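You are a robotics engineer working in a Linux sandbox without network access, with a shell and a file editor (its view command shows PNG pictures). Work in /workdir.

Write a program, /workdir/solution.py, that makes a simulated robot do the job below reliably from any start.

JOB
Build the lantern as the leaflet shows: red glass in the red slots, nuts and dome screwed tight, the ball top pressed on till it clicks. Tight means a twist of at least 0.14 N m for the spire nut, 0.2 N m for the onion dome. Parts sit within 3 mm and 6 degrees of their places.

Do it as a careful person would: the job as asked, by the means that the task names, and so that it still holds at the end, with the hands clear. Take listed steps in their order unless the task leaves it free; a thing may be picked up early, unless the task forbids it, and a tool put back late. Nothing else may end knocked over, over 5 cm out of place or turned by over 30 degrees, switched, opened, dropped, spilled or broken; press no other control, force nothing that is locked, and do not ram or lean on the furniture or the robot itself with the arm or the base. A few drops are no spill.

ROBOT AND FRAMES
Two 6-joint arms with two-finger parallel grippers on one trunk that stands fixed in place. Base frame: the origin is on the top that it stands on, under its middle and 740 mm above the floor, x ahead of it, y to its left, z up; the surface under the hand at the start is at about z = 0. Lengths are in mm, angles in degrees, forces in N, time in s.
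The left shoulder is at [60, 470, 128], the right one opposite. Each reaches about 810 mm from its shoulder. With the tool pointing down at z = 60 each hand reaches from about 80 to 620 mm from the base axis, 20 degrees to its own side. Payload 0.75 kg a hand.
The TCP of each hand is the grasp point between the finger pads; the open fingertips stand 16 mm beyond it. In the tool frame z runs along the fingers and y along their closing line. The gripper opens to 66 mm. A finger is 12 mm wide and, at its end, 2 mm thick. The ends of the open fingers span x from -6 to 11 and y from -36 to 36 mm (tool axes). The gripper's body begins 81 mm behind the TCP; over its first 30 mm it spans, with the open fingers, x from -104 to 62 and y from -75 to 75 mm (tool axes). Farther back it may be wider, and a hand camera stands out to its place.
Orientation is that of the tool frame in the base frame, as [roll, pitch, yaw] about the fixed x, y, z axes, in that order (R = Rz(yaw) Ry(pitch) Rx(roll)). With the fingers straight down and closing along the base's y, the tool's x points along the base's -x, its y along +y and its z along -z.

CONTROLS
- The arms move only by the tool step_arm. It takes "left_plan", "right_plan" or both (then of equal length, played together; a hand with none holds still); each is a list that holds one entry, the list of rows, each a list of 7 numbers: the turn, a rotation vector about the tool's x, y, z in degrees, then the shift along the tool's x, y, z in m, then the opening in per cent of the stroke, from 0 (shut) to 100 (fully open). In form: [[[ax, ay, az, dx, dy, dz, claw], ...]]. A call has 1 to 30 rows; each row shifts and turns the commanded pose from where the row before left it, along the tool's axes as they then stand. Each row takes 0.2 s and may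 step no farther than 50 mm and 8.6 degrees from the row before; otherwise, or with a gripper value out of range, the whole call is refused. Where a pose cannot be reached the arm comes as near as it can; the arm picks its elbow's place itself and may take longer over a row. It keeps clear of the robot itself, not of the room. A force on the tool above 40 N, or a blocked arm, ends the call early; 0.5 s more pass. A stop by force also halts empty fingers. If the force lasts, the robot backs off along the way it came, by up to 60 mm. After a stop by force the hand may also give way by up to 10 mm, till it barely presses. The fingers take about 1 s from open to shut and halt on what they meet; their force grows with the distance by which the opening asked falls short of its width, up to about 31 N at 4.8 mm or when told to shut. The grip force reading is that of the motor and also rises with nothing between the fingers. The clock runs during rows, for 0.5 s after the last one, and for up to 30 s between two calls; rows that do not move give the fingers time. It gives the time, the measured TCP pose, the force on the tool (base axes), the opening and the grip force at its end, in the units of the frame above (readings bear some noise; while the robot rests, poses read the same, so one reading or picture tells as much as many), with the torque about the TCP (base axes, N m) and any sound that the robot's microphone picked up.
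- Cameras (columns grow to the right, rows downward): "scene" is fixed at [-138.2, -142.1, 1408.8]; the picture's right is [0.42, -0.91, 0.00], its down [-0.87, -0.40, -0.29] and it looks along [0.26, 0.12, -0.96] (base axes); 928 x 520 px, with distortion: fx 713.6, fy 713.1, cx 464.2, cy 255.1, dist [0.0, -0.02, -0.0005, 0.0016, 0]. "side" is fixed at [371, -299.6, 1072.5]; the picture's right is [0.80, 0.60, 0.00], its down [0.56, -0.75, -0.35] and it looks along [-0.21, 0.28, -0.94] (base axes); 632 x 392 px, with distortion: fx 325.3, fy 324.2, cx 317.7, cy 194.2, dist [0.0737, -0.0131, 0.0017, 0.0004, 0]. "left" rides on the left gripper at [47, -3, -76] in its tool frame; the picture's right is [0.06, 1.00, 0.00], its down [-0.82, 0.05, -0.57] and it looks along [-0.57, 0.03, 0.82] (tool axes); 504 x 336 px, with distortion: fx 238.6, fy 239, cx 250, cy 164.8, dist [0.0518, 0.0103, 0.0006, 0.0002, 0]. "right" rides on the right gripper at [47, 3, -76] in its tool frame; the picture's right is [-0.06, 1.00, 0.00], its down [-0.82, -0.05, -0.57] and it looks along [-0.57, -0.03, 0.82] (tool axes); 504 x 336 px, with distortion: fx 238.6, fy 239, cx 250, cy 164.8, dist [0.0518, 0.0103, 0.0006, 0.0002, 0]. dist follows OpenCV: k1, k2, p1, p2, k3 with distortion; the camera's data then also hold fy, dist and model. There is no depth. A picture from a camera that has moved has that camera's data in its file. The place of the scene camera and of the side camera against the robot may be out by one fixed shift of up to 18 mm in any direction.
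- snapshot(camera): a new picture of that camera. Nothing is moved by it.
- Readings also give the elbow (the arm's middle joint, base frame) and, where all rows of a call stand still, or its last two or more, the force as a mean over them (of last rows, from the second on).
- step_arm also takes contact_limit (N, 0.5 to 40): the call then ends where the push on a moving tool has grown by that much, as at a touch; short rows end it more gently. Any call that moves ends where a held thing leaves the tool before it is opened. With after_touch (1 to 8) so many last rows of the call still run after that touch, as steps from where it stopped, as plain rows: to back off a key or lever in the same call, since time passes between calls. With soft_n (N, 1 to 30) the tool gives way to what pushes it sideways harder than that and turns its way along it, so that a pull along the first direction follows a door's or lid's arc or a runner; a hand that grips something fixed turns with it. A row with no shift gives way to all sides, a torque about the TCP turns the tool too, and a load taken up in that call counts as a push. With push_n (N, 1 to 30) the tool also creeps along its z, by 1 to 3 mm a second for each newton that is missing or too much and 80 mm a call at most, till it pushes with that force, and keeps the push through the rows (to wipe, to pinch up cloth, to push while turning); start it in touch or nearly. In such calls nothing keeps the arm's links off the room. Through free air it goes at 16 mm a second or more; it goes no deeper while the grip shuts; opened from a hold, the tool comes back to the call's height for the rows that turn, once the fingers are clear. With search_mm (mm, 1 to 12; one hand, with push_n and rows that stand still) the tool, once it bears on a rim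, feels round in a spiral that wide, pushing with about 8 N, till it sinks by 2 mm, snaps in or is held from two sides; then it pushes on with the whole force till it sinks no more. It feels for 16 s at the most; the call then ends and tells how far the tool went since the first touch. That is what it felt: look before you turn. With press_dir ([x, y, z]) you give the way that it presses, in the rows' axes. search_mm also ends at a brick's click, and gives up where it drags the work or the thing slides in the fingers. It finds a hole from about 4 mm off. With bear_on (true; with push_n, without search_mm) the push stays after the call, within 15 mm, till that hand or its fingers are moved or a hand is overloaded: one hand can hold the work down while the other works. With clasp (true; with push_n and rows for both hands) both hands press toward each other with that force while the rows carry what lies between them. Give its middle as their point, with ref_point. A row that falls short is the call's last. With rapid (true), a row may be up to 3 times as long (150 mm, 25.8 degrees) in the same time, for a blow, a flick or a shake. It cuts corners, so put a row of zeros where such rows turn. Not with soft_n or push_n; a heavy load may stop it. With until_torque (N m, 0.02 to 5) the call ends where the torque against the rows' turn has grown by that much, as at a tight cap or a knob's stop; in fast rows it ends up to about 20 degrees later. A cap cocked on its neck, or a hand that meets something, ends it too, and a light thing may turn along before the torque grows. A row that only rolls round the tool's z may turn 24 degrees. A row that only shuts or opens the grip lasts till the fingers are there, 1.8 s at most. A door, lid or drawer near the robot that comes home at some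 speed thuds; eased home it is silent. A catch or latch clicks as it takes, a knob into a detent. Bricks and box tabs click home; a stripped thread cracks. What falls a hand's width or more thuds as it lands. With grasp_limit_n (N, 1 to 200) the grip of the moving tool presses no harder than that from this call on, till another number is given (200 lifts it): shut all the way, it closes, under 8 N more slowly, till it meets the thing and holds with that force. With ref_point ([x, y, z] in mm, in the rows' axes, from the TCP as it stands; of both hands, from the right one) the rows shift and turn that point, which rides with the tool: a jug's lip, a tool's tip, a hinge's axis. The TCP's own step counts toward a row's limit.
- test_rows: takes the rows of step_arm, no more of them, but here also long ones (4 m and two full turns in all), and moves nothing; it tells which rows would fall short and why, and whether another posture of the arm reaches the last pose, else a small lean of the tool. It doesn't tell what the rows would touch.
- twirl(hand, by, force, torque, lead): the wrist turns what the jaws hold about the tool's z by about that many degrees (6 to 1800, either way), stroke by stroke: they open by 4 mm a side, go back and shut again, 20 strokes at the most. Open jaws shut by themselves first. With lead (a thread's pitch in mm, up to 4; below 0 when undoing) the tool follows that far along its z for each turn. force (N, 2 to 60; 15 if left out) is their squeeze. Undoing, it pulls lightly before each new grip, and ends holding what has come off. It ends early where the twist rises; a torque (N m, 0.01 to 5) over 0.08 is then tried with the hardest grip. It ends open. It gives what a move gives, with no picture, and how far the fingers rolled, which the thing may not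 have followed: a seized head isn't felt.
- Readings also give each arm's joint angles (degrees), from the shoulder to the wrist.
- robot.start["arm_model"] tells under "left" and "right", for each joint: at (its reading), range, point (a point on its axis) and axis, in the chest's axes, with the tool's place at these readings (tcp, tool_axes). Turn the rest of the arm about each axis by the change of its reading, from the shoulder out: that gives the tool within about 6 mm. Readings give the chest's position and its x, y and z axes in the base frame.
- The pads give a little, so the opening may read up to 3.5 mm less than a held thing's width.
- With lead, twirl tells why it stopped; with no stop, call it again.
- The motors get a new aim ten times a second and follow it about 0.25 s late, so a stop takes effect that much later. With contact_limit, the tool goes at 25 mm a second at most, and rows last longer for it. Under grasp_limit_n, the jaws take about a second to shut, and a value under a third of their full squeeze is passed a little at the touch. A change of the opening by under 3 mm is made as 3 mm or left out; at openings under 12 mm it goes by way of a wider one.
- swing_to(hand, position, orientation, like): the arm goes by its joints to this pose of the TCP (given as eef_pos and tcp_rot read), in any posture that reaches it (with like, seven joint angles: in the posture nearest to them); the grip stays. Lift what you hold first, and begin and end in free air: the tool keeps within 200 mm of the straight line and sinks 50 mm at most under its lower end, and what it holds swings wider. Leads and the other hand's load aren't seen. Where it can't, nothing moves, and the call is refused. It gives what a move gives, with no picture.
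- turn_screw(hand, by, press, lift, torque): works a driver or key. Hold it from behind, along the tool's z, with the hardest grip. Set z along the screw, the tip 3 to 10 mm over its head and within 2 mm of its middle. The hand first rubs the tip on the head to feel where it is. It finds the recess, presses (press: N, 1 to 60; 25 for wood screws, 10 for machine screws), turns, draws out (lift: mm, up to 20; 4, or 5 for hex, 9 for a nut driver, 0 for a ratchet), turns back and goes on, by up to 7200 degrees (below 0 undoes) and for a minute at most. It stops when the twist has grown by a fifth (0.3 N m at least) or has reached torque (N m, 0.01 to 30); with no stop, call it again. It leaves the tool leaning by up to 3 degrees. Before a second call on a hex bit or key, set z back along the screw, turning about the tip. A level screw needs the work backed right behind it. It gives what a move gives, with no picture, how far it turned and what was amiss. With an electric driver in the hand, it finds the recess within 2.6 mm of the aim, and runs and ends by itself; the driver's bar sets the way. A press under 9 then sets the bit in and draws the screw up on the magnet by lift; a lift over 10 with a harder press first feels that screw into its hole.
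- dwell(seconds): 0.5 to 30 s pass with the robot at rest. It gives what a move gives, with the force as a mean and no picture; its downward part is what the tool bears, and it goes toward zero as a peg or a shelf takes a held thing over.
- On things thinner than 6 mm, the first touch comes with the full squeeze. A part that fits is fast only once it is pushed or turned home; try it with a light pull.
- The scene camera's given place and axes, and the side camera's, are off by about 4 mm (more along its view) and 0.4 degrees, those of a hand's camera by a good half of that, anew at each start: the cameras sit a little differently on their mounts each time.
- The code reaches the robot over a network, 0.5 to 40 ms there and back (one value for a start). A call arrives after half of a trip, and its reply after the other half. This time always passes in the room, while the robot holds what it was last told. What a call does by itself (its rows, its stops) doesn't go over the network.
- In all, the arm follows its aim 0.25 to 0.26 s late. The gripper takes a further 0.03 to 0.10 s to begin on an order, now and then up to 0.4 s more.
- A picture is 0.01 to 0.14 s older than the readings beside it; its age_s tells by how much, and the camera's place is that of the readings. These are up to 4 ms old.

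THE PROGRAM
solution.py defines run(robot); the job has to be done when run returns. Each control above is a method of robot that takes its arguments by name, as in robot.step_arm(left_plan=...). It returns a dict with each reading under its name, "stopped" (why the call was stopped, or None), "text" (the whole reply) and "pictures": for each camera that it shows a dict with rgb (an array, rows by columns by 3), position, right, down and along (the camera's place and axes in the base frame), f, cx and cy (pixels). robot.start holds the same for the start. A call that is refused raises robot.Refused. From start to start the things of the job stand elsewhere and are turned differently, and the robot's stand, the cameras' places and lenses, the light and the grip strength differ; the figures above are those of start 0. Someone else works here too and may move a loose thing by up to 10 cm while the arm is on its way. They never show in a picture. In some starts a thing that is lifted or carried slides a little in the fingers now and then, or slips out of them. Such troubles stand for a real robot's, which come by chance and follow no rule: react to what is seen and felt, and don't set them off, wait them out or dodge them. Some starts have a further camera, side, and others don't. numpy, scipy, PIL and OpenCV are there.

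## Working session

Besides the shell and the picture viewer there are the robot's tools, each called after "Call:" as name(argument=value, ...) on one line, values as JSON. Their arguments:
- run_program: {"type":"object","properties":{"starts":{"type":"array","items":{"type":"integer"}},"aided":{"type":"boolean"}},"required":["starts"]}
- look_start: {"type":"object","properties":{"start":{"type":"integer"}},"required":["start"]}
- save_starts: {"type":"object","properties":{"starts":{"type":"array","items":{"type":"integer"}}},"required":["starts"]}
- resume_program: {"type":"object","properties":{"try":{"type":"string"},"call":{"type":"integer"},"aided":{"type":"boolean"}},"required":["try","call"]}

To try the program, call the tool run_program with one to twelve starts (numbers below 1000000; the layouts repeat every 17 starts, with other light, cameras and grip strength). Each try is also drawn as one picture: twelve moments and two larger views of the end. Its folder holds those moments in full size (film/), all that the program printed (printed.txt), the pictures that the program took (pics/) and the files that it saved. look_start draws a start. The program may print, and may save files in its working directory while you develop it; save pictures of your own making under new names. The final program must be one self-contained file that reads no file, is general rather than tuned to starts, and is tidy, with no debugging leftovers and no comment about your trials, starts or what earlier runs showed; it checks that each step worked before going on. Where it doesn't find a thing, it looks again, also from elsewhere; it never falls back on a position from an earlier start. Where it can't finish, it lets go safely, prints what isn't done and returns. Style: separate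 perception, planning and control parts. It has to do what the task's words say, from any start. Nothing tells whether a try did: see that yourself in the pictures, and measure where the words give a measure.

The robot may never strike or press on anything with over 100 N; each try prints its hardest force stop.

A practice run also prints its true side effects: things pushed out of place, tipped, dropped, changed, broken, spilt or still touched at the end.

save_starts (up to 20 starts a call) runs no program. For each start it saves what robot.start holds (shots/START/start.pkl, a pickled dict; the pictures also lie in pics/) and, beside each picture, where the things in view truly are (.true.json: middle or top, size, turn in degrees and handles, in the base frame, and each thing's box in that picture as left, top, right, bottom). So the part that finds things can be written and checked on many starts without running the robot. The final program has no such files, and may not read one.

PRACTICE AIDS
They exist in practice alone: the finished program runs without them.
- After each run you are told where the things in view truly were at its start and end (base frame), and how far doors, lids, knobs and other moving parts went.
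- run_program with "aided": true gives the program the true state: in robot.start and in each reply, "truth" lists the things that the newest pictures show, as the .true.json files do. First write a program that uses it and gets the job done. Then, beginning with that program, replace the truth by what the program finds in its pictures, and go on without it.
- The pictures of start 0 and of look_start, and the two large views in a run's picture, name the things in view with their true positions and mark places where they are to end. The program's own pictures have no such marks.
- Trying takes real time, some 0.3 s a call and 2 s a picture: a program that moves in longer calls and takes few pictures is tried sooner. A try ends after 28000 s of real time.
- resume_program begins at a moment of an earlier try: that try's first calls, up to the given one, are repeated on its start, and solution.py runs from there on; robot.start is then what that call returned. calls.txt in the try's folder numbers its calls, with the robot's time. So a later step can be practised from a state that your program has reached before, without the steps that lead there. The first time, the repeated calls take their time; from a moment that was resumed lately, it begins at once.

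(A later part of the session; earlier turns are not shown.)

```bash
cd /workdir; ls; wc -l src/*.py dev/*.py; cat src/a_geometry.py src/b_parts.py
```

```text
dev
pics
runs
shots
solution.py
src
start0
   248 src/a_geometry.py
    98 src/b_parts.py
   188 src/c_tracker.py
   212 src/d_world.py
   157 src/e_search.py
   289 src/f_planner.py
   183 src/g_control.py
   216 src/h_lookout.py
   162 src/i_handling.py
    68 src/j_fastening.py
    21 dev/an1.py
    22 dev/an2.py
    27 dev/ba0.py
     4 dev/build.py
    24 dev/fake.py
    28 dev/kin0.py
    91 dev/lib.py
    15 dev/mont.py
    27 dev/state.py
    26 dev/t1.py
    12 dev/t10.py
    45 dev/t11.py
    17 dev/t12.py
    10 dev/t13.py
    15 dev/t14.py
     5 dev/t15.py
    26 dev/t16.py
     9 dev/t17.py
    13 dev/t18.py
    23 dev/t19.py
    14 dev/t2.py
    15 dev/t20.py
    13 dev/t21.py
    16 dev/t22.py
    15 dev/t23.py
    20 dev/t24.py
    12 dev/t25.py
    13 dev/t26.py
    13 dev/t27.py
    33 dev/t3.py
     6 dev/t4.py
    30 dev/t5.py
    37 dev/t6.py
    11 dev/t7.py
    10 dev/t8.py
    10 dev/t9.py
    12 dev/top.py
    57 dev/trace.py
    45 dev/x1.py
    21 dev/x2.py
    40 dev/x3.py
    34 dev/x4.py
    34 dev/x5.py
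    54 dev/x6.py
    25 dev/xc.py
    18 dev/zoom.py
  2889 total
"""Builds the candle lantern with two arms and their hand cameras.

Lengths are in mm and angles in degrees. A pose is a 4 x 4 matrix; a twist is a shift (3)
followed by a rotation vector (3).
"""
import itertools
from functools import cached_property

import cv2
import numpy as np
from scipy.spatial import ConvexHull, cKDTree
from scipy.spatial.transform import Rotation

RAD = np.pi / 180


# ======================================================================================
# Geometry
# ======================================================================================

def pose(shift=(0, 0, 0), rotation=None):
    T = np.eye(4)
    T[:3, 3] = shift
    if rotation is not None:
        T[:3, :3] = rotation
    return T


def turn(axis, angle):
    """The pose that turns about the axis 0 (x), 1 (y) or 2 (z)."""
    T = np.eye(4)
    i, j = (axis + 1) % 3, (axis + 2) % 3
    T[i, i] = T[j, j] = np.cos(angle * RAD)
    T[j, i] = np.sin(angle * RAD)
    T[i, j] = -T[j, i]
    return T


def planar(x, y, yaw=0.0, z=0.0):
    return pose((x, y, z)) @ turn(2, yaw)


def inverse(T):
    return pose(-T[:3, :3].T @ T[:3, 3], T[:3, :3].T)


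def carry(T, points):
    return np.asarray(points, float) @ T[:3, :3].T + T[:3, 3]


def from_twist(twist):
    return pose(twist[:3], cv2.Rodrigues(np.asarray(twist[3:], float) * RAD)[0])


def to_twist(T):
    return np.r_[T[:3, 3], Rotation.from_matrix(T[:3, :3]).as_rotvec(degrees=True)]


def adjoint(T):
    """The matrix that takes a twist about the frame T to the same twist about the frame that T is given in."""
    A = np.kron(np.eye(2), T[:3, :3])
    A[:3, 3:] = np.cross(T[:3, 3], T[:3, :3].T).T * RAD
    return A


def unit(v):
    return v / (np.linalg.norm(v, axis=-1, keepdims=True) + 1e-12)


def heading(v):
    return np.arctan2(v[1], v[0]) / RAD


def wrap(angle, period=360.0):
    return (angle + period / 2) % period - period / 2


def angle_between(a, b):
    return np.arccos(np.clip(unit(a) @ unit(b), -1, 1)) / RAD


def polar(radius, angle, z=0.0):
    return np.array([radius * np.cos(angle * RAD), radius * np.sin(angle * RAD), z])


def lifted(T, height):
    return pose((0, 0, height)) @ T


class Block:
    """A convex solid with flat faces, given by its corners."""

    def __init__(self, corners, weight=1.0):
        self.corners = np.asarray(corners, float)
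        self.weight = weight
        hull = ConvexHull(self.corners)
        self.planes = np.unique(hull.equations.round(5), axis=0)
        self.triangles = self.corners[hull.simplices]
        self.edges = []
        for face, neighbours in enumerate(hull.neighbors):
            for k, other in enumerate(neighbours):
                n1, n2 = hull.equations[face, :3], hull.equations[other, :3]
                if other > face and n1 @ n2 < 0.99:
                    a, b = self.corners[np.delete(hull.simplices[face], k)]
                    self.edges.append((a, b, n1, n2))

    def moved(self, T):
        return Block(carry(T, self.corners), self.weight)

    def surface(self, spacing):
        points = []
        for a, b, c in self.triangles:
            steps = np.linspace(0, 1, 2 + int(np.linalg.norm([b - a, c - b, a - c], axis=1).max() / spacing))
            u, v = np.meshgrid(steps, steps)
            points.append(a + np.outer(u[u + v < 1.001], b - a) + np.outer(v[u + v < 1.001], c - a))
        return np.vstack(points)

    def edge_samples(self, eye, pitch):
        """Rows of point, tangent, outward direction and outline flag, for the edges seen from the eye."""
        rows = []
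        for a, b, n1, n2 in self.edges:
            front1, front2 = n1 @ (eye - a) > 0, n2 @ (eye - a) > 0
            if front1 or front2:
                rows.append(line_samples(a, b, n1 + n2, front1 != front2, eye, pitch))
        return rows


class Lathe:
    """A turned solid about an upright axis; the profile (radius, z) runs up the outside."""

    def __init__(self, profile, at=(0, 0, 0), weight=1.0):
        self.profile = np.asarray(profile, float)
        self.at = np.asarray(at, float)
        self.weight = weight
        step = np.diff(self.profile, axis=0)
        self.normals = unit(np.c_[step[:, 1], -step[:, 0]])
        self.cones = np.array([[*self.at[:2], a[1] + self.at[2], b[1] + self.at[2], a[0], (b[0] - a[0]) / (b[1] - a[1])]
                               for a, b in zip(self.profile, self.profile[1:]) if b[1] > a[1]])

    def moved(self, T):
        return Lathe(self.profile, carry(T, self.at), self.weight)

    def surface(self, spacing):
        rings = [ring for a, b in zip(self.profile, self.profile[1:])
                 for ring in np.linspace(a, b, 2 + int(np.linalg.norm(b - a) / spacing))]
        return self.at + [polar(r, angle, z) for r, z in rings
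                          for angle in np.linspace(0, 360, 5 + int(2 * np.pi * r / spacing))]

    def edge_samples(self, eye, pitch):
        rows = []
        for x, y, z0, z1, r0, slope in self.cones:
            away = eye[:2] - (x, y)
            cosine = (r0 + slope * (eye[2] - z0)) / (np.hypot(*away) + 1e-9)
            for side in (-1, 1) if abs(cosine) < 1 else ():
                out = polar(1, heading(away) + side * np.arccos(cosine) / RAD)
                a, b = (x, y, z0) + r0 * out, (x, y, z1) + (r0 + slope * (z1 - z0)) * out
                rows.append(line_samples(a, b, out - (0, 0, slope), True, eye, pitch))
        for (r, z), n1, n2 in zip(self.profile[1:], self.normals, self.normals[1:]):
            centre = self.at + (0, 0, z)
            count = max(8, int(2 * np.pi * r / (pitch * np.linalg.norm(eye - centre))))
            angles = np.arange(count) * 2 * np.pi / count
            out = np.c_[np.cos(angles), np.sin(angles), np.zeros(count)]
            points = centre + r * out
            normals = [n[0] * out + (0, 0, n[1]) for n in (n1, n2)]
            front1, front2 = [np.sum(n * (eye - points), axis=1) > 0 for n in normals]
            outline = front1 != front2
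            tangents = np.c_[-out[:, 1], out[:, 0], out[:, 2]]
            rows.append(np.c_[points, tangents, normals[0] + normals[1], outline][outline | (front1 & (n1 @ n2 < 0.75))])
        return rows


def line_samples(a, b, outward, outline, eye, pitch):
    count = int(np.linalg.norm(unit(a - eye) - unit(b - eye)) / pitch + 0.6)
    points = a + (b - a) * ((np.arange(count) + 0.5) / max(count, 1))[:, None]
    return np.c_[points, np.tile([*unit(b - a), *outward, outline], (count, 1))]


def box(xs, ys, zs, weight=1.0):
    return Block(list(itertools.product(xs, ys, zs)), weight)


def hexagon(radius, zs, weight=1.0):
    return Block([polar(radius, 60 * k, z) for k in range(6) for z in zs], weight)


class Shape:
    """A rigid set of solids."""

    def __init__(self, solids):
        self.solids = list(solids)
        blocks = [s.planes for s in self.solids if isinstance(s, Block)]
        self.planes = np.vstack(blocks + [np.zeros((0, 4))])
        self.first_plane = np.cumsum([0] + [len(b) for b in blocks])[:-1]
        self.cones = np.vstack([s.cones for s in self.solids if isinstance(s, Lathe)] + [np.zeros((0, 6))])
        corners = [s.corners for s in self.solids if isinstance(s, Block)]
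        corners += [[(x + r, y + r, z1), (x - r, y - r, z0)]
                    for x, y, z0, z1, r0, k in self.cones for r in [max(r0, r0 + k * (z1 - z0))]]
        low, high = np.vstack(corners).min(axis=0), np.vstack(corners).max(axis=0)
        self.low, self.high = low, high
        self.centre, self.radius = (low + high) / 2, np.linalg.norm(high - low) / 2

    @cached_property
    def cloud(self):
        """Points spread over the surface."""
        spacing = np.clip((self.radius / 60) ** 2, 3, 20)
        points = np.vstack([solid.surface(spacing) for solid in self.solids])
        return points[np.unique((points / spacing).round(), axis=0, return_index=True)[1]]

    def contains(self, points):
        inside = np.zeros(len(points), bool)
        if len(self.planes):
            depths = points @ self.planes[:, :3].T + self.planes[:, 3]
            inside |= (np.maximum.reduceat(depths, self.first_plane, axis=1) <= 0).any(axis=1)
        for x, y, z0, z1, r0, slope in self.cones:
            z = points[:, 2]
            inside |= (z >= z0) & (z <= z1) & (np.hypot(points[:, 0] - x, points[:, 1] - y) <= r0 + slope * (z - z0))
        return inside

    def hit(self, eye, ends, reach=1.0, shrink=0.0):
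        """Which of the rays from the eye through the ends meet a solid within reach times their length."""
        result = np.zeros(len(ends), bool)
        near = np.linalg.norm(np.cross(unit(ends - eye), self.centre - eye), axis=1) < self.radius - min(shrink, 0)
        d = (ends - eye)[near] + 1e-9
        met = np.zeros(len(d), bool)
        if len(self.planes):
            rate = d @ self.planes[:, :3].T
            t = -(self.planes[:, :3] @ eye + self.planes[:, 3] + shrink) / rate
            enter = np.maximum.reduceat(np.where(rate < 0, t, 0), self.first_plane, axis=1)
            leave = np.minimum.reduceat(np.where(rate > 0, t, reach), self.first_plane, axis=1)
            met |= (np.maximum(enter, 0) < np.minimum(leave, reach)).any(axis=1)
        if len(self.cones):
            x, y, z0, z1, r0, slope = self.cones.T
            dx, dy, dz = d.T[:, :, None]
            ta, tb = (z0 + shrink / 4 - eye[2]) / dz, (z1 - shrink / 4 - eye[2]) / dz
            enter, leave = np.maximum(np.minimum(ta, tb), 0), np.minimum(np.maximum(ta, tb), reach)
            ox, oy, r = eye[0] - x, eye[1] - y, r0 - shrink + slope * (eye[2] - z0)
            a = dx * dx + dy * dy - (slope * dz) ** 2
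            b = ox * dx + oy * dy - r * slope * dz
            c = ox * ox + oy * oy - r * r
            nearest = np.clip(-b / np.maximum(a, 1e-9), enter, np.maximum(enter, leave))
            met |= ((enter < leave) & ((a * nearest + 2 * b) * nearest + c < 0)).any(axis=1)
        result[near] = met
        return result

    def edge_samples(self, eye, pitch):
        rows = [np.c_[r, np.full(len(r), s.weight)] for s in self.solids if s.weight for r in s.edge_samples(eye, pitch)]
        return np.vstack(rows + [np.zeros((0, 11))])


# ======================================================================================
# The kit and the gripper
# ======================================================================================

PLATE_TOP, SLOT_TOP, COLUMN_TOP, ROOF_TOP = 16.0, 26.0, 112.0, 116.0
LONG_ROD, SHORT_ROD = 125.6, 91.4
DRUM_TOP, NECK_TOP = 20.4, 29.4
SHOULDER, SPIKE_TOP = 47.8, 55.6
ROD_CIRCLE = 62.25
SLOT_CIRCLE = ROD_CIRCLE * np.cos(30 * RAD)
RACK_TOP, RACK_PITCH, PEG = 12.0, 50.0, 20.0
FULL_OPENING = 66.0


class Kind:
    """A kind of thing.

    grip: the height on its axis at which the pads cross it, its width there, and how far the fingertips go beyond.
    period: the turn about its axis after which it looks the same; 0 for a round thing.
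    lying: the height of its axis when it lies on its side.
    """

    def __init__(self, name, solids, period=0, grip=(0, 0, 0), lying=None):
        self.name, self.shape, self.period, self.lying = name, Shape(solids), period, lying
        self.grip_height, self.width, self.beyond = grip
        self.opening = min(self.width + 22, FULL_OPENING)


def rod_place(k, z=0.0):
    """The place of a rod on the base; the even ones are long."""
    return turn(2, 60 * k) @ pose((ROD_CIRCLE, 0, z))


def slot_place(k):
    return turn(2, 60 * k + 30) @ planar(SLOT_CIRCLE, 0, 90, PLATE_TOP)


def rack_place(k, yaw=0.0):
    return planar(RACK_PITCH * (k - 2.5), 0, yaw, RACK_TOP)


def slot_walls(T, gap):
    return [box((-20, 20), (side * gap, side * 4), (0, SLOT_TOP - PLATE_TOP), 0.6).moved(T) for side in (-1, 1)]


def base_solids():
    solids = [hexagon(85.6, (0, 8.5)), hexagon(80, (8.5, PLATE_TOP)),
              Lathe([(0, 16), (4.3, 16), (4.3, 21), (0, 21)], weight=0.2)]
    for k in range(6):
        top = SHORT_ROD if k % 2 else LONG_ROD
        solids.append(Lathe([(0, 16), (2.65, 16), (2.65, top - 0.7), (2, top), (0, top)]).moved(rod_place(k)))
        solids += slot_walls(slot_place(k), 2.4)
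    return solids


def roof_solids():
    holes = [Lathe([(3.51, 3.99), (3.51, 4), (3.5, 4), (3.5, 0)]).moved(rod_place(k)) for k in (0, 2, 4)]
    return [hexagon(80.2, (0, 4)), Lathe([(0, 4), (27.8, 4), (27.8, DRUM_TOP), (0, DRUM_TOP)]),
            Lathe([(25.3, DRUM_TOP), (25.3, NECK_TOP), (0, NECK_TOP)], weight=0),
            Lathe([(23.11, NECK_TOP - 0.01), (23.11, NECK_TOP), (23.1, NECK_TOP), (23.1, 0)])] + holes


BASE = Kind("base", base_solids(), 120)
LEAFLET = Kind("leaflet", [Block([(x, y, z) for x, z in ((-85, 0), (85, 0), (70, 270)) for y in (-210, 210)])], 360)
COLUMN_RACK = Kind("column rack", [box((-150, 150), (-26, 26), (0, RACK_TOP))]
                   + [Lathe([(0, 0), (2.4, 0), (2.4, PEG), (0, PEG)], weight=0).moved(rack_place(k)) for k in range(6)], 180)
PANEL_RACK = Kind("panel rack", [box((-151, 151), (-34.5, 34.5), (0, RACK_TOP))]
                  + [wall for k in range(6) for wall in slot_walls(rack_place(k, 60), 2.9)], 180)
SOCKET = Kind("socket", [Lathe([(0, 0), (18, 0), (18, 2.8), (15.4, 7.6), (15.4, 27.5), (12.4, 27.5), (12.4, 12)])],
              grip=(23, 30.6, 6))
CANDLE = Kind("candle", [Lathe([(0, 0), (10.9, 0), (10.9, 48), (0, 48)])], grip=(39, 22, 7), lying=10.9)
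COLUMN = Kind("column", [Lathe([(0, 0), (8, 0), (8, 5.4), (6, 7.4), (6, 42.5), (8, 49), (6, 55.5), (6, 86), (8, 88),
                                (8, 96), (4.4, 96), (3.1, 94.5), (3.1, 86)])], grip=(91, 16, 9), lying=8)
PANEL = Kind("panel", [box((-22.2, 22.2), (-1.2, 1.2), (0, 92.5))], 180, grip=(82, 2.4, 9))
ROOF = Kind("roof", roof_solids(), 120, grip=(13, 56.4, 7))
NUT = Kind("nut", [Lathe([(0, 0), (9.5, 0), (9.5, 12), (4.3, 15.6), (5.8, 17.6), (6.55, 20.4), (5.7, 23.3), (0.5, 27),
                          (0, 27)])], grip=(8, 19, 5), lying=9.5)
DOME = Kind("dome", [Lathe([(0, 0), (29.3, 0), (29.3, 8.6), (29.9, 14), (28.7, 20.1), (25.1, 27), (17.3, 34), (10.1, 40.8),
                            (7, SHOULDER), (2.1, SHOULDER), (2.1, SPIKE_TOP), (0, SPIKE_TOP)])], grip=(12, 59, 8))
BALL = Kind("ball", [Lathe([(0, 0), (7.25, 0)] + [(9.9 * np.cos(a * RAD), 9.8 + 9.9 * np.sin(a * RAD))
                                                  for a in range(-45, 91, 15)])], grip=(10, 19.8, 6))

FINGERTIP, PAD_MIDDLE = 16.0, 3.0


def finger_solids(side):
    """One finger with the gripper shut, in the tool frame."""
    blade = [(x, y, FINGERTIP) for x in (-2, 8) for y in (0, 2)] + [(x, y, -50) for x in (-23, 20) for y in (3, 36)]
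    knuckle = itertools.product((-23, 32), (2, 30), (-81, -52))
    return [Block(np.array(list(points)) * (1, side, 1), weight) for points, weight in ((blade, 1), (knuckle, 0))]


FINGERS = {side: Shape(finger_solids(side)) for side in (-1, 1)}
HAND_BODY = Shape([box((-25, 35), (-75, 75), (-111, -81)), box((30, 63), (-22, 22), (-111, -70)),
                   box((-109, -25), (-23, 23), (-130, -94)), box((-40, 45), (-38, 38), (-220, -104))])
POLE = Shape([Lathe([(0, 0), (54, 0), (54, 50), (32, 70), (32, 600), (0, 600)])])
ARM_FOOT = Shape([Lathe([(0, 0), (108, 0), (108, 22), (70, 24), (70, 170), (0, 170)])])
```

```bash
cd /workdir; cat src/c_tracker.py src/d_world.py
```

```text
# ======================================================================================
# Perception: fitting shapes to pictures
# ======================================================================================

class Picture:
    """A camera picture with its lens model, its table mask and its edge maps."""

    def __init__(self, data):
        self.rgb = np.asarray(data["rgb"], np.float32)
        self.height, self.width = self.rgb.shape[:2]
        self.focal = np.array([data["f"], data.get("fy", data["f"])])
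        self.middle = np.array([data["cx"], data["cy"]])
        self.dist = np.array(data.get("dist", [0] * 5), float)
        smooth = cv2.GaussianBlur(self.rgb, (0, 0), 0.6)
        self.gradient = np.dstack([cv2.Scharr(smooth, -1, 1, 0), cv2.Scharr(smooth, -1, 0, 1)]) / 32
        red, green, blue = np.moveaxis(cv2.GaussianBlur(self.rgb, (0, 0), 0.8), 2, 0)
        total = red + green + blue + 20
        self.blueness = (blue - red) / total
        self.redness = (red - 2 * green + blue) / total
        self.light = total / 3
        level = max(np.median(self.blueness[self.blueness > 0.06]), 0.09) if np.any(self.blueness > 0.06) else 0.15
        self.table = np.clip((self.blueness / level - 0.25) / 0.45, 0, 1).astype(np.float32)
        table_light = np.median(self.light[self.table > 0.7]) if np.any(self.table > 0.7) else 80
        self.robot = (self.table < 0.5) & (self.blueness > -0.06) & (self.light < 0.8 * table_light)
        self.edge_maps = {}

    def project(self, points):
        x, y = (points[:, :2] / np.maximum(points[:, 2:], 1)).T
        k1, k2, p1, p2, _ = self.dist
        r2 = x * x + y * y
        scale = 1 + np.minimum(r2, 3) * (k1 + k2 * np.minimum(r2, 3))
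        return np.c_[x * scale + 2 * p1 * x * y + p2 * (r2 + 2 * x * x),
                     y * scale + 2 * p2 * x * y + p1 * (r2 + 2 * y * y)] * self.focal + self.middle

    def rays(self, pixels):
        """The directions of the pixels, with a depth of 1."""
        pixels = np.asarray(pixels, float).reshape(-1, 2)
        rays = np.c_[(pixels - self.middle) / self.focal, np.ones(len(pixels))]
        for _ in range(6):
            rays[:, :2] += 0.85 * (pixels - self.project(rays)) / self.focal
        return rays

    def inside(self, pixels, margin=3):
        return np.all((pixels >= margin) & (pixels <= (self.width - 1 - margin, self.height - 1 - margin)), axis=-1)

    def edge_map(self, blur):
        """Per pixel: the edge strength with its doubled direction (2), and the table mask's slope (2)."""
        if blur not in self.edge_maps:
            gx, gy = self.gradient[..., :3], self.gradient[..., 3:]
            a, b = np.sum(gx * gx - gy * gy, axis=2), 2 * np.sum(gx * gy, axis=2)
            strength = np.sqrt(np.hypot(a, b)) + 1e-3
            gain = 1 / (strength * (strength + 14))
            maps = np.dstack([a * gain, b * gain, cv2.Scharr(self.table, -1, 1, 0) / 16, cv2.Scharr(self.table, -1, 0, 1) / 16])
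            self.edge_maps[blur] = cv2.GaussianBlur(maps, (0, 0), blur) * np.hypot(1, blur)
        return self.edge_maps[blur]


def sample(image, pixels):
    """Bilinear values of an image at a 2-D array of pixels."""
    pixels = pixels.astype(np.float32)
    return cv2.remap(image, pixels[..., 0], pixels[..., 1], cv2.INTER_LINEAR)


def covered(others, ends, reach=1.0, shrink=0.0):
    """Which rays from the camera to the ends meet one of the (shape, pose in the camera) pairs."""
    result = np.zeros(len(ends), bool)
    for shape, T in others:
        back = inverse(T)
        result |= shape.hit(back[:3, 3], carry(back, ends), reach, shrink)
    return result


class Outline:
    """The visible edge points of a shape at a pose in the camera, and how they move with a twist of it."""

    def __init__(self, picture, shape, T, others, spacing=3.0):
        self.picture = picture
        eye = inverse(T)[:3, 3]
        rows = shape.edge_samples(eye, spacing / picture.focal[0])
        points = carry(T, rows[:, :3])
        keep = (points[:, 2] > 20) & picture.inside(picture.project(points))
        rows, points = rows[keep], points[keep]
        keep = ~shape.hit(eye, rows[:, :3], 0.997, 0.25) & ~covered(others, points, 0.99, -0.6)
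        rows, points = rows[keep], points[keep]
        self.local, self.weight = rows[:, :3], rows[:, 10]
        self.pixels = picture.project(points)
        along = unit(picture.project(points + 0.1 * rows[:, 3:6] @ T[:3, :3].T) - self.pixels)
        out = picture.project(points + 0.1 * rows[:, 6:9] @ T[:3, :3].T) - self.pixels
        normals = along[:, ::-1] * (1, -1)
        self.normals = normals * np.where(np.sum(normals * out, axis=1) < 0, -1, 1)[:, None]
        beside = picture.rays(self.pixels + 2.5 * self.normals)
        self.on_table = (rows[:, 9] > 0) & ~covered([(shape, T)] + others, beside, 2000)
        self.motion = np.stack([(picture.project(carry(T @ from_twist(step), self.local)) - self.pixels) / 0.01
                                for step in 0.01 * np.eye(6)], axis=2)

    def scores(self, twists, blur):
        """How well the edge points lie on edges of the picture after each of the twists."""
        pick = slice(None, None, max(1, len(self.local) // 250))
        pixels = self.pixels[pick] + np.tensordot(twists, self.motion[pick], (1, 2))
        nx, ny = self.normals[pick].T
        table = 1.5 * self.on_table[pick]
        wanted = np.c_[nx * nx - ny * ny, 2 * nx * ny, nx * table, ny * table] * self.weight[pick, None]
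        found = sample(self.picture.edge_map(blur), pixels)
        return found.reshape(len(twists), -1) @ wanted.ravel().astype(np.float32) / self.weight[pick].sum()

    def candidates(self, reach=4.0, step=0.5):
        """For each point, the offsets along its normal at which the picture has an edge, and their strengths."""
        offsets = np.arange(-reach - step, reach + 1.5 * step, step)
        along = self.normals[:, None, ::-1] * (1, -1)
        pixels = self.pixels[:, None] + offsets[None, :, None] * self.normals[:, None]
        gradient = sum(sample(self.picture.gradient, pixels + k * along) for k in (-1, 0, 1)) / 3
        across, lengthwise = [np.linalg.norm(gradient[..., :3] * d[..., :1] + gradient[..., 3:] * d[..., 1:], axis=2)
                              for d in (self.normals[:, None], along)]
        left, middle, right = across[:, :-2], across[:, 1:-1], across[:, 2:]
        peak = (middle >= left) & (middle > right)
        places = offsets[1:-1] + step * np.clip((left - right) / (2 * (left + right - 2 * middle) - 1e-6), -0.5, 0.5)
        strength = np.maximum(middle - lengthwise[:, 1:-1] - 2, 0)
        strength = strength / (strength + 10)
        outer, inner = [sample(self.picture.table, pixels[:, 1:-1] + k * self.normals[:, None]) for k in (2, -1.5)]
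        strength *= np.where(self.on_table[:, None], 0.35 + 1.3 * np.clip(outer - inner, 0, 1), 1)
        return places, strength * peak


class Fit:
    """A shape's pose in the camera, the information that the picture gave on it, and how well it matches."""

    def __init__(self, T, information, match, count, cost):
        self.T, self.information, self.match, self.count, self.cost = T, information, match, count, cost


def rough_twists(outline, covariance, rng, keep=3):
    """The twists, drawn from the covariance and then bred, that bring the outline best onto edges."""
    root = np.linalg.cholesky(covariance)
    spread = np.sqrt(np.mean(np.sum((outline.motion @ root) ** 2, axis=(1, 2))))
    blur = next(b for b in (1.0, 2.0, 4.0) if spread < 3 * b or b == 4.0)
    draws, step = 1.3 * rng.standard_normal((2000 if spread > 2 else 300, 6)), 0.45
    draws[0] = 0
    while True:
        for _ in range(2):
            merit = outline.scores(draws @ root.T, blur) - 0.004 * np.sum(draws ** 2, axis=1)
            best = draws[np.argsort(-merit)[:25]]
            draws = np.vstack([best, np.repeat(best, 20, axis=0) + step * rng.standard_normal((500, 6))])
            step *= 0.7
        if blur == 1.0:
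            break
        blur /= 2
    chosen = []
    for twist in best @ root.T:
        if all(np.abs(outline.motion @ (twist - other)).mean() > 0.8 for other in chosen):
            chosen.append(twist)
    return chosen[:keep]


def refine(picture, shape, expected, covariance, others, twist):
    """Pulls the outline onto the nearest edges, starting at expected @ twist."""
    stiffness = np.linalg.inv(covariance)
    for widths in ((2.0, 1.5, 1.2, 1.0), (1.0, 0.8, 0.7, 0.7)):
        outline = Outline(picture, shape, expected @ from_twist(twist), others)
        count = len(outline.local)
        if count < 8:
            return None
        places, strengths = outline.candidates()
        slopes = np.einsum("ni,nij->nj", outline.normals, outline.motion)
        trust = outline.weight * min(1.0, (30 / count) ** 0.7) / 0.5 ** 2
        change = np.zeros(6)
        for width in widths:
            shares = strengths * np.exp(-0.5 * ((places - (slopes @ change)[:, None]) / width) ** 2)
            support = shares.sum(axis=1)
            targets = np.sum(shares * places, axis=1) / (support + 1e-9)
            weights = trust * support / (support + 0.2)
            information = slopes.T @ (slopes * weights[:, None])
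            change = np.linalg.solve(information + stiffness, slopes.T @ (weights * targets) - stiffness @ twist)
        twist = to_twist(from_twist(twist) @ from_twist(change))
    match = np.average(np.minimum(shares.max(axis=1) / 0.5, 1), weights=outline.weight)
    return Fit(expected @ from_twist(twist), information, match, count, twist @ stiffness @ twist)


def locate(picture, shape, expected, covariance, others):
    """Fits a shape near its expected pose in the camera; the covariance is that of a twist in its own axes."""
    covariance = covariance + 1e-4 * np.eye(6)
    outline = Outline(picture, shape, expected, others)
    if len(outline.local) < 8:
        return None
    starts = rough_twists(outline, covariance, np.random.default_rng(0))
    fits = [refine(picture, shape, expected, covariance, others, twist) for twist in starts]
    return max((f for f in fits if f), key=lambda f: f.match - 0.003 * f.cost, default=None)


# ======================================================================================
# Perception: the estimate of the arms' errors and of where the things are
# ======================================================================================

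class Kinematics:
    """One arm. Its joints: heading, upper arm and forearm from upright, forearm roll, wrist bend, hand roll."""

    def __init__(self, start, side):
        model = start["arm_model"][side]
        shoulder, elbow, wrist = np.array(model["point"], float)[[1, 3, 5]]
        self.shoulder = shoulder + start["chest position"]
        self.upper, self.fore = np.linalg.norm(elbow - shoulder), np.linalg.norm(wrist - elbow)
        self.hand = np.linalg.norm(model["tcp"] - wrist)

    def frames(self, q):
        """The poses of the elbow, the wrist and the tool."""
        elbow = pose(self.shoulder) @ turn(2, q[0]) @ turn(1, q[1]) @ pose((0, 0, self.upper)) @ turn(1, q[2])
        wrist = elbow @ pose((0, 0, self.fore)) @ turn(2, q[3]) @ turn(1, q[4])
        return elbow, wrist, wrist @ turn(2, q[5]) @ pose((0, 0, self.hand))

    def elbow_back(self, q):
        """The corner of the upper arm, which stands out behind the elbow."""
        return carry(pose(self.shoulder) @ turn(2, q[0]) @ turn(1, q[1]), (-59, 0, self.upper - 12))

    def forward(self, q):
        return self.frames(q)[2]

    def joints(self, T):
        """The joints for a tool pose, elbow up; None where it is out of reach."""
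        d = T[:3, 3] - self.hand * T[:3, 2] - self.shoulder
        length, a, b = np.linalg.norm(d), self.upper, self.fore
        if not abs(a - b) + 1 < length < a + b:
            return None
        slope = np.arctan2(np.hypot(d[0], d[1]), d[2]) / RAD
        upper = slope - np.arccos((a * a + length ** 2 - b * b) / (2 * a * length)) / RAD
        fore = slope + np.arccos((b * b + length ** 2 - a * a) / (2 * b * length)) / RAD
        M = (turn(2, heading(d)) @ turn(1, fore))[:3, :3].T @ T[:3, :3]
        return np.array([heading(d), upper, fore - upper, heading(M[:2, 2]),
                         np.arccos(np.clip(M[2, 2], -1, 1)) / RAD, heading((-M[2, 0], M[2, 1]))])

    @staticmethod
    def sag(q):
        """Numbers that grow with the weight on the shoulder, the elbow and the wrist."""
        upper, fore, hand = np.sin(np.cumsum(q[[1, 2, 4]]) * RAD)
        return np.array([0.7 * upper + 0.4 * fore + 0.1 * hand, 0.4 * fore + 0.1 * hand, 0.1 * hand])


class Thing:
    """A part, or a hand's camera. Its pose in its parent (a Thing, a Hand or None) is rest @ twist."""

    def __init__(self, kind, index):
        self.kind, self.index = kind, index
        self.parent, self.rest, self.place = None, np.eye(4), None
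        self.lost = kind is not None


class Hand:
    """What is known of one hand: its readings, and where its errors lie in the state."""

    ERRORS = (0.6, 0.8, 0.8, 1.2, 1.5, 3.0, 0.4, 0.5, 1.5)

    def __init__(self, start, side, index):
        self.side, self.index = side, index
        self.kinematics = Kinematics(start, side)
        self.camera, self.lost = None, False
        self.read(start)

    def read(self, reply):
        rotation = Rotation.from_euler("xyz", reply[self.side + "_tcp_rot"], degrees=True).as_matrix()
        self.reading = pose(reply[self.side + "_eef_pos"], rotation)
        self.q = self.kinematics.joints(self.reading)
        self.width = reply[self.side + "_gripper_width"]


class View:
    """A hand's picture, with the joints and the opening at which it was taken."""

    def __init__(self, hand, data):
        self.hand, self.width = hand, hand.width
        self.q = hand.kinematics.joints(camera_pose(data) @ inverse(hand.camera.rest))
        self.picture = Picture(data)


def camera_pose(data):
    return pose(data["position"], Rotation.from_matrix(np.array([data["right"], data["down"], data["along"]]).T).as_matrix())


class World:
    """A Kalman filter over the joints' errors, the cameras' mounts and the poses of the things."""

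    VIEW_NOISE = np.array([0.2, 0.2, 0.3, 0.07, 0.07, 0.07])

    def __init__(self, start):
        self.x, self.P = np.zeros(0), np.zeros((0, 0))
        self.things, self.hands = [], {}
        self.far_wall, self.right_wall = 680.0, -570.0
        for side in ("left", "right"):
            hand = self.hands[side] = Hand(start, side, self.grow(Hand.ERRORS))
            axes = Rotation.from_matrix(np.array(start["arm_model"][side]["tool_axes"]).T).as_matrix()
            hand.camera = Thing(None, self.grow([1.6, 1.8, 3, 0.2, 0.2, 0.2]))
            hand.camera.parent = hand
            hand.camera.rest = inverse(pose(hand.reading[:3, 3], axes)) @ camera_pose(start["pictures"][side])
        self.fixtures = [(POLE, np.eye(4))] + [(ARM_FOOT, planar(*h.kinematics.shoulder[:2])) for h in self.hands.values()]

    def grow(self, sigmas):
        n = len(self.x)
        self.x = np.r_[self.x, np.zeros(len(sigmas))]
        self.P = np.pad(self.P, (0, len(sigmas)))
        self.P[n:, n:] = np.diag(np.square(sigmas))
        return np.arange(n, len(self.x))

    def add(self, kind):
        """A thing whose place is not known yet."""
        self.things.append(Thing(kind, self.grow(np.zeros(6))))
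        return self.things[-1]

    def present(self, without=()):
        """The things whose places are known."""
        return [t for t in self.things if t not in without and not any(node.lost for node in lineage(t))]

    def children(self, parent):
        return [t for t in self.things if t.parent is parent and not t.lost]

    def assembly(self, thing):
        """The shape of a thing together with all that stands on it."""
        children = self.children(thing)
        if not children:
            return thing.kind.shape
        return Shape(thing.kind.shape.solids + [s.moved(t.rest) for t in children for s in t.kind.shape.solids])

    def put(self, thing, parent, rest, sigmas):
        """Gives a thing a new parent and pose in it, and forgets what was known of its old one."""
        thing.parent, thing.rest, thing.place, thing.lost = parent, rest, None, False
        self.x[thing.index] = self.P[thing.index] = self.P[:, thing.index] = 0
        self.loosen(thing, sigmas)

    def loosen(self, thing, sigmas):
        """Allows for a thing having moved by about this twist."""
        sigmas = np.asarray(sigmas, float)
        self.P[np.ix_(thing.index, thing.index)] += np.diag(sigmas ** 2) if sigmas.ndim == 1 else sigmas

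    def joint_errors(self, hand, q, x=None):
        errors = (self.x if x is None else x)[hand.index]
        sag = errors[6:] * hand.kinematics.sag(q)
        return errors[:6] + (0, sag[0], sag[1], 0, sag[2], 0)

    def pose(self, node, view=None, x=None):
        """The true pose of a thing or a tool, now or at the time of a view."""
        x = self.x if x is None else x
        if node is None:
            return np.eye(4)
        if isinstance(node, Hand):
            q = view.q if view and view.hand is node else node.q
            return node.kinematics.forward(q + self.joint_errors(node, q, x))
        return self.pose(node.parent, view, x) @ node.rest @ from_twist(x[node.index])

    def relative(self, thing, frame, view=None, x=None):
        return inverse(self.pose(frame, view, x)) @ self.pose(thing, view, x)

    def slopes(self, thing, frame, view=None):
        """How a thing's pose in a frame twists with the state."""
        back = inverse(self.relative(thing, frame, view))
        H = np.zeros((6, len(self.x)))
        for node in lineage(thing) ^ lineage(frame):
            for i in node.index:
                x = self.x.copy()
                x[i] += 0.01
                H[:, i] = to_twist(back @ self.relative(thing, frame, view, x)) / 0.01
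        return H

    def spread(self, thing, frame, point=(0, 0, 0)):
        """The standard error of a point of a thing as seen from a frame, in mm."""
        H = self.slopes(thing, frame)
        H = H[:3] + np.cross(H[3:].T * RAD, point).T
        return np.sqrt(np.linalg.eigvalsh(H @ self.P @ H.T).max())

    def in_view(self, view, without=()):
        """Pairs of shape and pose in the camera, for the fingers, the robot's fixed parts and all things."""
        back = inverse(self.pose(view.hand.camera, view))
        tool = back @ self.pose(view.hand, view)
        pairs = [(shape, tool @ pose((0, side * view.width / 2, 0))) for side, shape in FINGERS.items()]
        pairs += [(shape, back @ T) for shape, T in self.fixtures]
        return pairs + [(t.kind.shape, back @ self.pose(t, view)) for t in self.present(without)]

    def fit(self, view, thing, spread=0.0):
        """Fits a thing to a view; spread is the covariance of a move that it may have made."""
        H = self.slopes(thing, view.hand.camera, view)
        covariance = H @ self.P @ H.T + np.diag(self.VIEW_NOISE ** 2) + spread
        return locate(view.picture, thing.kind.shape, self.relative(thing, view.hand.camera, view), covariance,
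                      self.in_view(view, [thing]))

    def absorb(self, view, thing, fit):
        """Updates the state with a fit."""
        H = self.slopes(thing, view.hand.camera, view)
        noise = np.diag(self.VIEW_NOISE ** 2)
        prior = H @ self.P @ H.T + noise + 1e-4 * np.eye(6)
        stiffness = np.linalg.inv(prior)
        gain = self.P @ H.T @ stiffness
        self.x = self.x + gain @ to_twist(inverse(self.relative(thing, view.hand.camera, view)) @ fit.T)
        self.P = self.P - gain @ (prior - np.linalg.inv(stiffness + fit.information)) @ gain.T
        self.P = (self.P + self.P.T) / 2


def lineage(node):
    return set() if node is None else {node} | lineage(getattr(node, "parent", None))


def level_spread(T, shift, yaw, height=0.3, lean=0.2):
    """The covariance of a thing at T that may lie elsewhere on a level surface."""
    R = np.kron(np.eye(2), T[:3, :3])
    return R.T @ np.diag(np.square([shift, shift, height, lean, lean, yaw])) @ R
```

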